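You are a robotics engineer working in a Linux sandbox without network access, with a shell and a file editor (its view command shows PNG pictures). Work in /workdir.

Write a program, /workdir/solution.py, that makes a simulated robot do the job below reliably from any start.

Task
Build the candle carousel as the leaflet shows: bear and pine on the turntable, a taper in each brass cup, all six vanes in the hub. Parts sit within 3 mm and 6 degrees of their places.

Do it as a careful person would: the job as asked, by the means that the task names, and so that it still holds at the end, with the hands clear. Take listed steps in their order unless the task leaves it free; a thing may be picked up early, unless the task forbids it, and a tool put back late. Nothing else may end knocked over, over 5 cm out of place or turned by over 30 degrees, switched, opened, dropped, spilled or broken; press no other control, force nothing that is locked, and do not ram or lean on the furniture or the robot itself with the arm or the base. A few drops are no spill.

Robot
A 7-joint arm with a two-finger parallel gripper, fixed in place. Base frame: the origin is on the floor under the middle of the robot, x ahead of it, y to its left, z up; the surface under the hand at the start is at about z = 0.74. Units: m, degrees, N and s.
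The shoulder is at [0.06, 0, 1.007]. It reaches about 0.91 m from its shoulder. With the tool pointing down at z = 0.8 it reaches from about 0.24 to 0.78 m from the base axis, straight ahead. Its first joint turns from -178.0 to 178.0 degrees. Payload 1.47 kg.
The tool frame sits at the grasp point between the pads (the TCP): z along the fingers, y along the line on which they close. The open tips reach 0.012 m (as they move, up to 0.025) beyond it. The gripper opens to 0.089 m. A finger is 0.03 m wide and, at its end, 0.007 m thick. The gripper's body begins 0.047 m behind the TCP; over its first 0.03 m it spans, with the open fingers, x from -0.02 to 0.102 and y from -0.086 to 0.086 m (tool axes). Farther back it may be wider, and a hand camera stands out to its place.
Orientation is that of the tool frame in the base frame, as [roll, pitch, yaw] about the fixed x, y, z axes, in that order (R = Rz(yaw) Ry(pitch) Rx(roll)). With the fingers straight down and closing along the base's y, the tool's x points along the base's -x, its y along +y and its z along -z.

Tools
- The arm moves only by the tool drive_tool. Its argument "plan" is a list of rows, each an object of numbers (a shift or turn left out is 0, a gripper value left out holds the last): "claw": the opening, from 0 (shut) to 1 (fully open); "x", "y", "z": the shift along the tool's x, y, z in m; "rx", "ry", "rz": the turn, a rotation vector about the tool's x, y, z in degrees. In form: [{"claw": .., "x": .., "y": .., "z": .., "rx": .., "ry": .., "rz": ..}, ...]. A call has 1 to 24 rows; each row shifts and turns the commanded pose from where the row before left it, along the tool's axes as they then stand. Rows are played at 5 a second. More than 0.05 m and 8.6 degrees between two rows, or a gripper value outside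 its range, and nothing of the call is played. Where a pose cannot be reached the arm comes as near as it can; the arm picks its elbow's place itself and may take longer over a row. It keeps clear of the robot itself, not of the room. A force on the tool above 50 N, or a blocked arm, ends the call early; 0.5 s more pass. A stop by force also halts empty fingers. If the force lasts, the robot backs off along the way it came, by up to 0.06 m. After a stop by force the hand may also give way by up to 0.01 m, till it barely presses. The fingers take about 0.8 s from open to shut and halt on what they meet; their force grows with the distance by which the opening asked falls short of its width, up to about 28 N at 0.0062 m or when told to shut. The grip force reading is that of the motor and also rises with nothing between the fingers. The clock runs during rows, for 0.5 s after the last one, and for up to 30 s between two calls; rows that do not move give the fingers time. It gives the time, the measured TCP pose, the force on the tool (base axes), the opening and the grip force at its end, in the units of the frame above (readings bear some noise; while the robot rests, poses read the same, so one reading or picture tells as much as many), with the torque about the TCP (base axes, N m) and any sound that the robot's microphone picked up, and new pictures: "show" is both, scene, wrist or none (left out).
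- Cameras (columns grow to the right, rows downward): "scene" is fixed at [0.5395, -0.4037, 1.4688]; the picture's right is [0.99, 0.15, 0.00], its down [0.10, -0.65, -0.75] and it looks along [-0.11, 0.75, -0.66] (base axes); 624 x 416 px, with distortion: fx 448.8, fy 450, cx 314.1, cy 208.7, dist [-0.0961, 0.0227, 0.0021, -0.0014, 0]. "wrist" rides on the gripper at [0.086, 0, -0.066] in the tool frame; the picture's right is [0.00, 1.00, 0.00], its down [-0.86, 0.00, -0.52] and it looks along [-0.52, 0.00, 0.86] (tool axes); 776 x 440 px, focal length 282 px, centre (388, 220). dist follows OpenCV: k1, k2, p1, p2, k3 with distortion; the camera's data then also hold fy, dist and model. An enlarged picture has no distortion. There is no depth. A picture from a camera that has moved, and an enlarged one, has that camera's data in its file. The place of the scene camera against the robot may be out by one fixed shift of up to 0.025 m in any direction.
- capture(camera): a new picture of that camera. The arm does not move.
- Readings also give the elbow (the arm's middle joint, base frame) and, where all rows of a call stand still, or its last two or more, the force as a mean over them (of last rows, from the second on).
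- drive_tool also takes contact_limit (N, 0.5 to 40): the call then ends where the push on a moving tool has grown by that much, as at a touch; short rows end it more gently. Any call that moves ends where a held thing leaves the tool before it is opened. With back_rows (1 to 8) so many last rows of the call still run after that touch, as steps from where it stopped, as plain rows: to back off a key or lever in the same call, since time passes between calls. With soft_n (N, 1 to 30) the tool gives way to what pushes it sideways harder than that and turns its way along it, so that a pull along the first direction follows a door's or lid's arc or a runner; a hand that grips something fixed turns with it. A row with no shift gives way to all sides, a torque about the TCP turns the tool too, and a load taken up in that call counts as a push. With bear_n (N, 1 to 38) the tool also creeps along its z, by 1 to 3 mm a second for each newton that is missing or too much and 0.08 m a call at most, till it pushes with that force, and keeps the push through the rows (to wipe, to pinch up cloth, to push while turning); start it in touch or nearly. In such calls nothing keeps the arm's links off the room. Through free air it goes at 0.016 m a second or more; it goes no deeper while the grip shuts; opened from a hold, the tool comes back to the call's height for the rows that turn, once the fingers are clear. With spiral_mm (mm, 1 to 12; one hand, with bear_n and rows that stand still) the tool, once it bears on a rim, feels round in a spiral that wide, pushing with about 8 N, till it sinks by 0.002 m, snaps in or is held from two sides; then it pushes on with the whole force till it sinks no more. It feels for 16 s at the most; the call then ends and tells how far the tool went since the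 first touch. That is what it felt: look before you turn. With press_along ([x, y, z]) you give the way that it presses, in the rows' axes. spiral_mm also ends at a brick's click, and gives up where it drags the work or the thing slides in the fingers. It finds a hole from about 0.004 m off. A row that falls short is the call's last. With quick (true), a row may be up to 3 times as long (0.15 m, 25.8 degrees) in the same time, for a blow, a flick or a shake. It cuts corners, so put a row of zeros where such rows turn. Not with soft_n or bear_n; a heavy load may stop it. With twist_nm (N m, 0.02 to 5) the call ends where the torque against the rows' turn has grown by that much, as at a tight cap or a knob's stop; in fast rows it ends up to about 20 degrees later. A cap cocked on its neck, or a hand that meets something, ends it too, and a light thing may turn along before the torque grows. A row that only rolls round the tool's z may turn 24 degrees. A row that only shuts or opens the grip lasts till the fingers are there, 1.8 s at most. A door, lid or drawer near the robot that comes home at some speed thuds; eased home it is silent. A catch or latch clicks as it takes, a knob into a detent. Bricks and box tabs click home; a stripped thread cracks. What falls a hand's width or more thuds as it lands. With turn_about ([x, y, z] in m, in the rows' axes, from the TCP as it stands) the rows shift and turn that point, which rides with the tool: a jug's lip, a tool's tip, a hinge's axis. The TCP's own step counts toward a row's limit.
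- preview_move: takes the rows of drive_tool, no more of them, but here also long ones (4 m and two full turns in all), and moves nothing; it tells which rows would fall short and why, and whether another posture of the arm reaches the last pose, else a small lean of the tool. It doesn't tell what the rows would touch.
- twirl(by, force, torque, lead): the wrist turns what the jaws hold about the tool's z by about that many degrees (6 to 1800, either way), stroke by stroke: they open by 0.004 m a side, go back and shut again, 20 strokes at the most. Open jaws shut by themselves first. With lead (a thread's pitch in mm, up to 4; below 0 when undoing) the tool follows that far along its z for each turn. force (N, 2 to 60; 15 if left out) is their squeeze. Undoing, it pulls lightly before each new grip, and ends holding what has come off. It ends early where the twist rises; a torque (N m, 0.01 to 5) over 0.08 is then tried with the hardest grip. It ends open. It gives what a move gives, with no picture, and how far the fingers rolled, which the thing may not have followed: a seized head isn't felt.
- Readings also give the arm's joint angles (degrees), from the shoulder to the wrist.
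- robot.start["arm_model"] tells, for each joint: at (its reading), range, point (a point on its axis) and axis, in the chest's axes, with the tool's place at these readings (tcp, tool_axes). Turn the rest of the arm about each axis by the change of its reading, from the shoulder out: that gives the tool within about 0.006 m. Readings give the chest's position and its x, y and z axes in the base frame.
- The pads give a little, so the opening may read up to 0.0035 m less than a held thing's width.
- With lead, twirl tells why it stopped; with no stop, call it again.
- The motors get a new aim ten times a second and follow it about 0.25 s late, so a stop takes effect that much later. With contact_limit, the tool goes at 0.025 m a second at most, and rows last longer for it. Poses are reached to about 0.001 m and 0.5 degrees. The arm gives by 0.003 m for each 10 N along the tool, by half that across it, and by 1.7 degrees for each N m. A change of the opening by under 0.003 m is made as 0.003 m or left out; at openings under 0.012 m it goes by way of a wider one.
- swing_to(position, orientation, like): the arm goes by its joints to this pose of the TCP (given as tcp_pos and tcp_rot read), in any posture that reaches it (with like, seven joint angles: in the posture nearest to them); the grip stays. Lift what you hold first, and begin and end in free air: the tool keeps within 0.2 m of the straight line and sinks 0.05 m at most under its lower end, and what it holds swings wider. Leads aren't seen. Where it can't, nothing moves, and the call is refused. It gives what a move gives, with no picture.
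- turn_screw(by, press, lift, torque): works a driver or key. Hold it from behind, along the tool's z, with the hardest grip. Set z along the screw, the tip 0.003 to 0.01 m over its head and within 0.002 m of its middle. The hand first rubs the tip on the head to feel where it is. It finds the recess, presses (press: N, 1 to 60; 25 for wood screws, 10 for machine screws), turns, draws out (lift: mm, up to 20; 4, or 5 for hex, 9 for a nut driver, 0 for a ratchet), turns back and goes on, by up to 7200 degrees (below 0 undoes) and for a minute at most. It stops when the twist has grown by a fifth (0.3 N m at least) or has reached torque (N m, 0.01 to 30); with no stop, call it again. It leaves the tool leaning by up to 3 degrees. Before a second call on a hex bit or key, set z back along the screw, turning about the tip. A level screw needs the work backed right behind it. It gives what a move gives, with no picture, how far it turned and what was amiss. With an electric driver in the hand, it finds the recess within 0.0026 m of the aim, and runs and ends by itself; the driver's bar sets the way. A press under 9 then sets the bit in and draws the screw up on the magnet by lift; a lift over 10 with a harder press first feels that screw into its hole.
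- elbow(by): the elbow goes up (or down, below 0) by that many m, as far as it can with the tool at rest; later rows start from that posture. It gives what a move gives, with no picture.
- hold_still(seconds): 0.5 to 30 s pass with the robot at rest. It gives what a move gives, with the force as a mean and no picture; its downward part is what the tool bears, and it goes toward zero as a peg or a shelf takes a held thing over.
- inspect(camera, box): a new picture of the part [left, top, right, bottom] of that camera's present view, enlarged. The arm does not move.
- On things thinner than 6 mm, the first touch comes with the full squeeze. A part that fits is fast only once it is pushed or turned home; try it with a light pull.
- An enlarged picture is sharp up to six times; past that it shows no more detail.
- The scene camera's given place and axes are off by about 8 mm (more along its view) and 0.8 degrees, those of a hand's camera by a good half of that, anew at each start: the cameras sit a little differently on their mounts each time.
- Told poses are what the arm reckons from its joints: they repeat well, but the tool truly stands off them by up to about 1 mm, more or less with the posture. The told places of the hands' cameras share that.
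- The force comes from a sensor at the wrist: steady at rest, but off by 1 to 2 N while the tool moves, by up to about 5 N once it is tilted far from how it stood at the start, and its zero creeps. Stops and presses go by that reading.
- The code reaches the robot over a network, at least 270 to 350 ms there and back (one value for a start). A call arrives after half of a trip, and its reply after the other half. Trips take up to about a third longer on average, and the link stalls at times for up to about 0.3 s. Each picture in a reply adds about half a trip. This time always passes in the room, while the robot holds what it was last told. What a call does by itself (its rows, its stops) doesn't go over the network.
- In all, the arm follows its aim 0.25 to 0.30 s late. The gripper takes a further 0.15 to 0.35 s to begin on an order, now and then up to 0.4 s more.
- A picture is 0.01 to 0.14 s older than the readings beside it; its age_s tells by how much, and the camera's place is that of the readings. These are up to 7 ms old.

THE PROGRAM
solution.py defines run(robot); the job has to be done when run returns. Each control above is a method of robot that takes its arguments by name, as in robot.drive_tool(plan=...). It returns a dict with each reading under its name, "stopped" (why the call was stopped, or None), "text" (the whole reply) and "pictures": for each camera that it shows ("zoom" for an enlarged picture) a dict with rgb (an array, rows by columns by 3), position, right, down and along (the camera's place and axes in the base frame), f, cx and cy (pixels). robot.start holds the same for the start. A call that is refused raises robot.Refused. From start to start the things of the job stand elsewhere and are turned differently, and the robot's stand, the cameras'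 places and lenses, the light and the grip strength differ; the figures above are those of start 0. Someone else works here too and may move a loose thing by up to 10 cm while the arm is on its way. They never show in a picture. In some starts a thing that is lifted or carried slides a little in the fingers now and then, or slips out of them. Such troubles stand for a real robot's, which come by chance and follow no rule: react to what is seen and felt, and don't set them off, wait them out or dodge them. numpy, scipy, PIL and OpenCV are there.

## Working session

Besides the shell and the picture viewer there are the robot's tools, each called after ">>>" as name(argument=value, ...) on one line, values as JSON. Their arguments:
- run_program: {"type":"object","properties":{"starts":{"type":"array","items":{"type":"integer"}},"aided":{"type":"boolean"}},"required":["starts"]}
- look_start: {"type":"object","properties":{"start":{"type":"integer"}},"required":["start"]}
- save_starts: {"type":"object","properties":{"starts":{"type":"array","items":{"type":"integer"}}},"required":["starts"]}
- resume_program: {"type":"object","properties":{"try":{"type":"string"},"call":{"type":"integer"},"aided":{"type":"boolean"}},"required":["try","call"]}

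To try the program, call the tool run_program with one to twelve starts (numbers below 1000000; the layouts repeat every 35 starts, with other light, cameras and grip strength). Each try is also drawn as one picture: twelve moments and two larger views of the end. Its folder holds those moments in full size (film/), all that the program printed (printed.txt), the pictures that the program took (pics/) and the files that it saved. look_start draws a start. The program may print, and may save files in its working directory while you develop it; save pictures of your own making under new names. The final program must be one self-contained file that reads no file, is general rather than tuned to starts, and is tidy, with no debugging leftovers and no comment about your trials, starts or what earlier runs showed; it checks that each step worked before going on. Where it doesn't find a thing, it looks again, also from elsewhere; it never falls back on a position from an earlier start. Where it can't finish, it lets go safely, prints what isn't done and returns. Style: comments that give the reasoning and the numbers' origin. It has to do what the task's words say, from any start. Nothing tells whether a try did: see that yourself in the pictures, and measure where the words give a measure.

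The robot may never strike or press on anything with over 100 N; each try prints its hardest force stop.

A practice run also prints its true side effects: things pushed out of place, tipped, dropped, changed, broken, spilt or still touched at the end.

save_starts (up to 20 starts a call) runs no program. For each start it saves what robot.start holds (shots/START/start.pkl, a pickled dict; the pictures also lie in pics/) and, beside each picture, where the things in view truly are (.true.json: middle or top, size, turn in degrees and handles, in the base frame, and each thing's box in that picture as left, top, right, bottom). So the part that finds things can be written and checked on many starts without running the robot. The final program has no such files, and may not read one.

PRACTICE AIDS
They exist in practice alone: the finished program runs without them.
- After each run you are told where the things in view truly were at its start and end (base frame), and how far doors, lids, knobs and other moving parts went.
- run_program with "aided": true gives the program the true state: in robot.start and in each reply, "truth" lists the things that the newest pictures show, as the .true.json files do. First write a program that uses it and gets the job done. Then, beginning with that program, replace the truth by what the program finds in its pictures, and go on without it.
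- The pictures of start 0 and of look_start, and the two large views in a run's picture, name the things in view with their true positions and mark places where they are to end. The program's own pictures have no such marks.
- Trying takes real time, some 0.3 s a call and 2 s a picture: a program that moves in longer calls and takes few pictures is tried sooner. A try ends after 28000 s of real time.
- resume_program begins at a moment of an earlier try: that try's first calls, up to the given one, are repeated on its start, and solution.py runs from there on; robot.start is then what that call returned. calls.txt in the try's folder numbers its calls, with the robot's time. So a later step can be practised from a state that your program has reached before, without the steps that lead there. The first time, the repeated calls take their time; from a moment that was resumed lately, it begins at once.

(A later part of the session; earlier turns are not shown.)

View /tmp/slip.jpg

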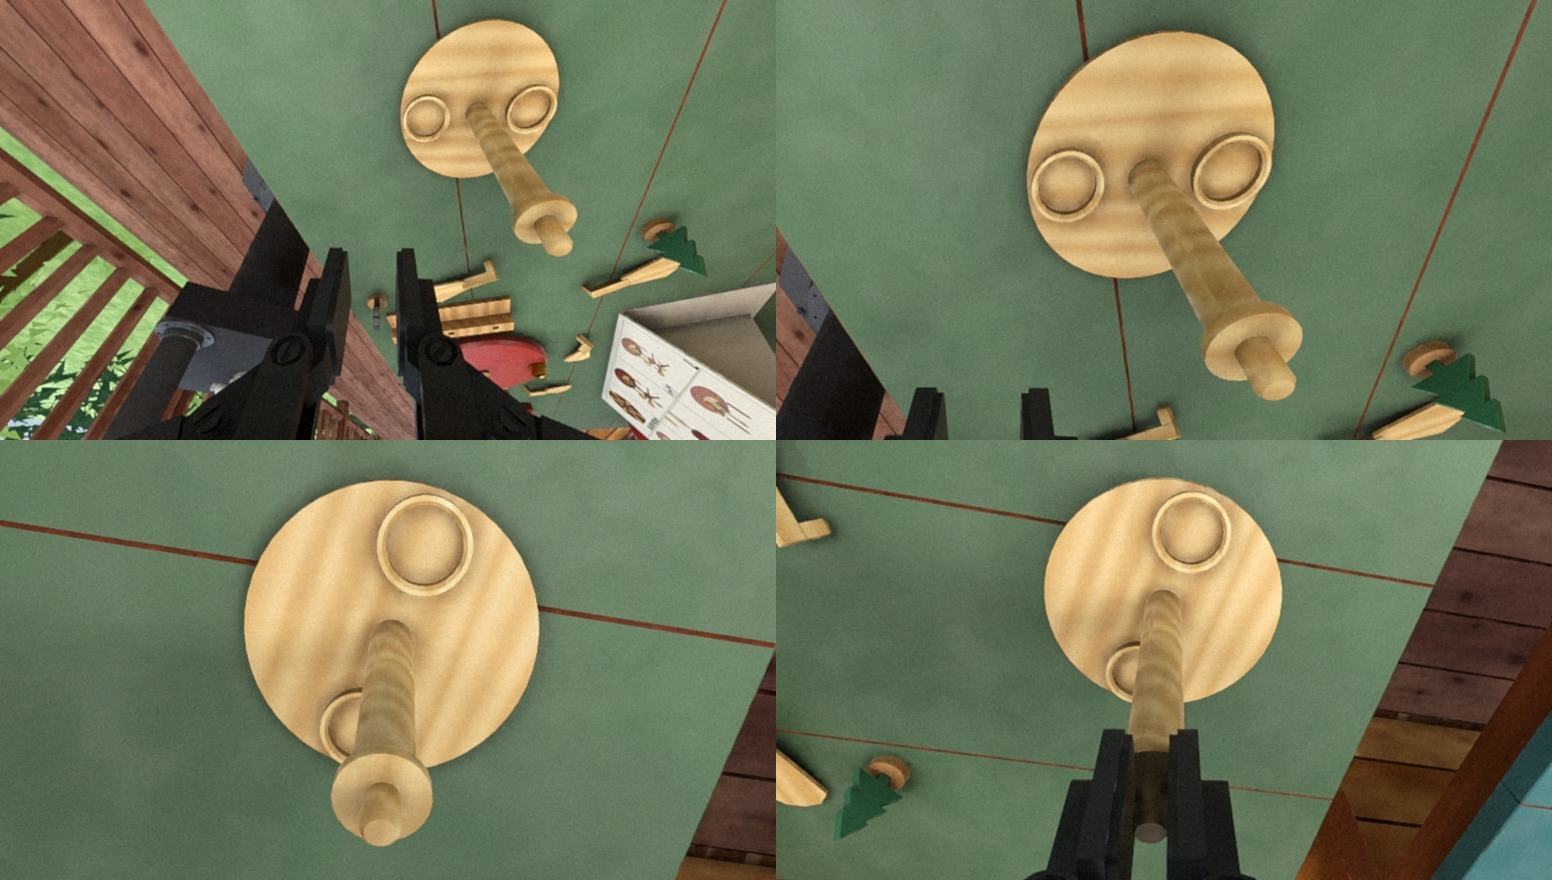

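View /tmp/ends.png

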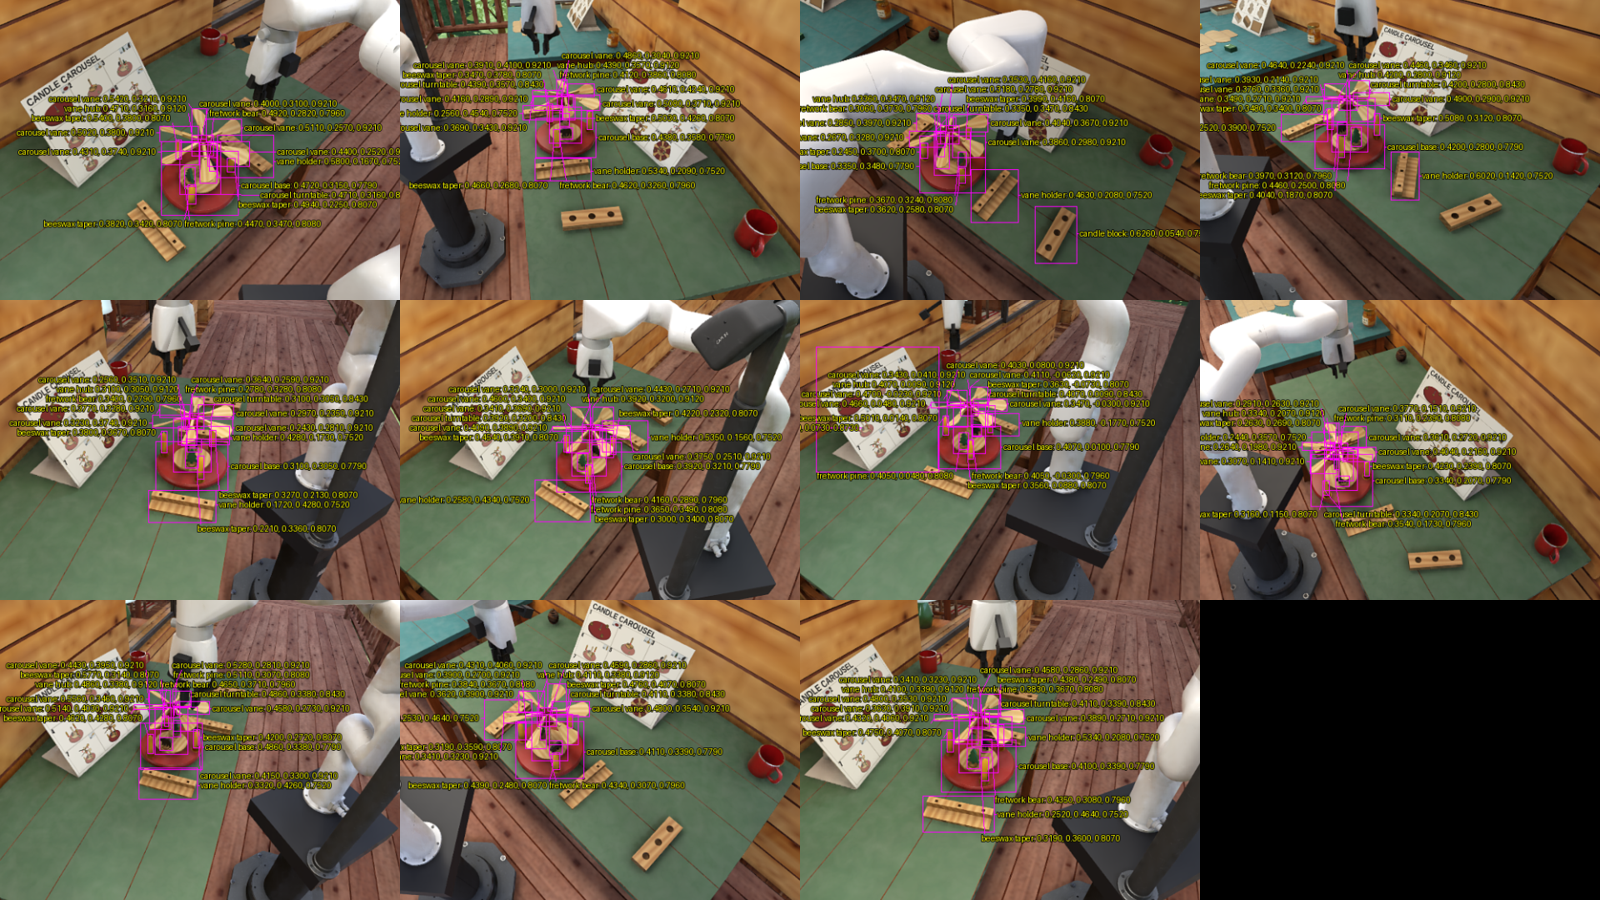

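```bash
cd /workdir && cmp solution.py runs/040_start572/solution.py && echo "same as tested" && grep -n "^import\|^from" solution.py && grep -c "open(\|pickle\|np.load\|imread" solution.py
```

```text
same as tested
11:import collections
12:import contextlib
13:import functools
14:import itertools
16:import cv2
17:import numpy as np
18:from scipy import ndimage
19:from scipy.spatial import ConvexHull, cKDTree
20:from scipy.spatial.transform import Rotation
0
```

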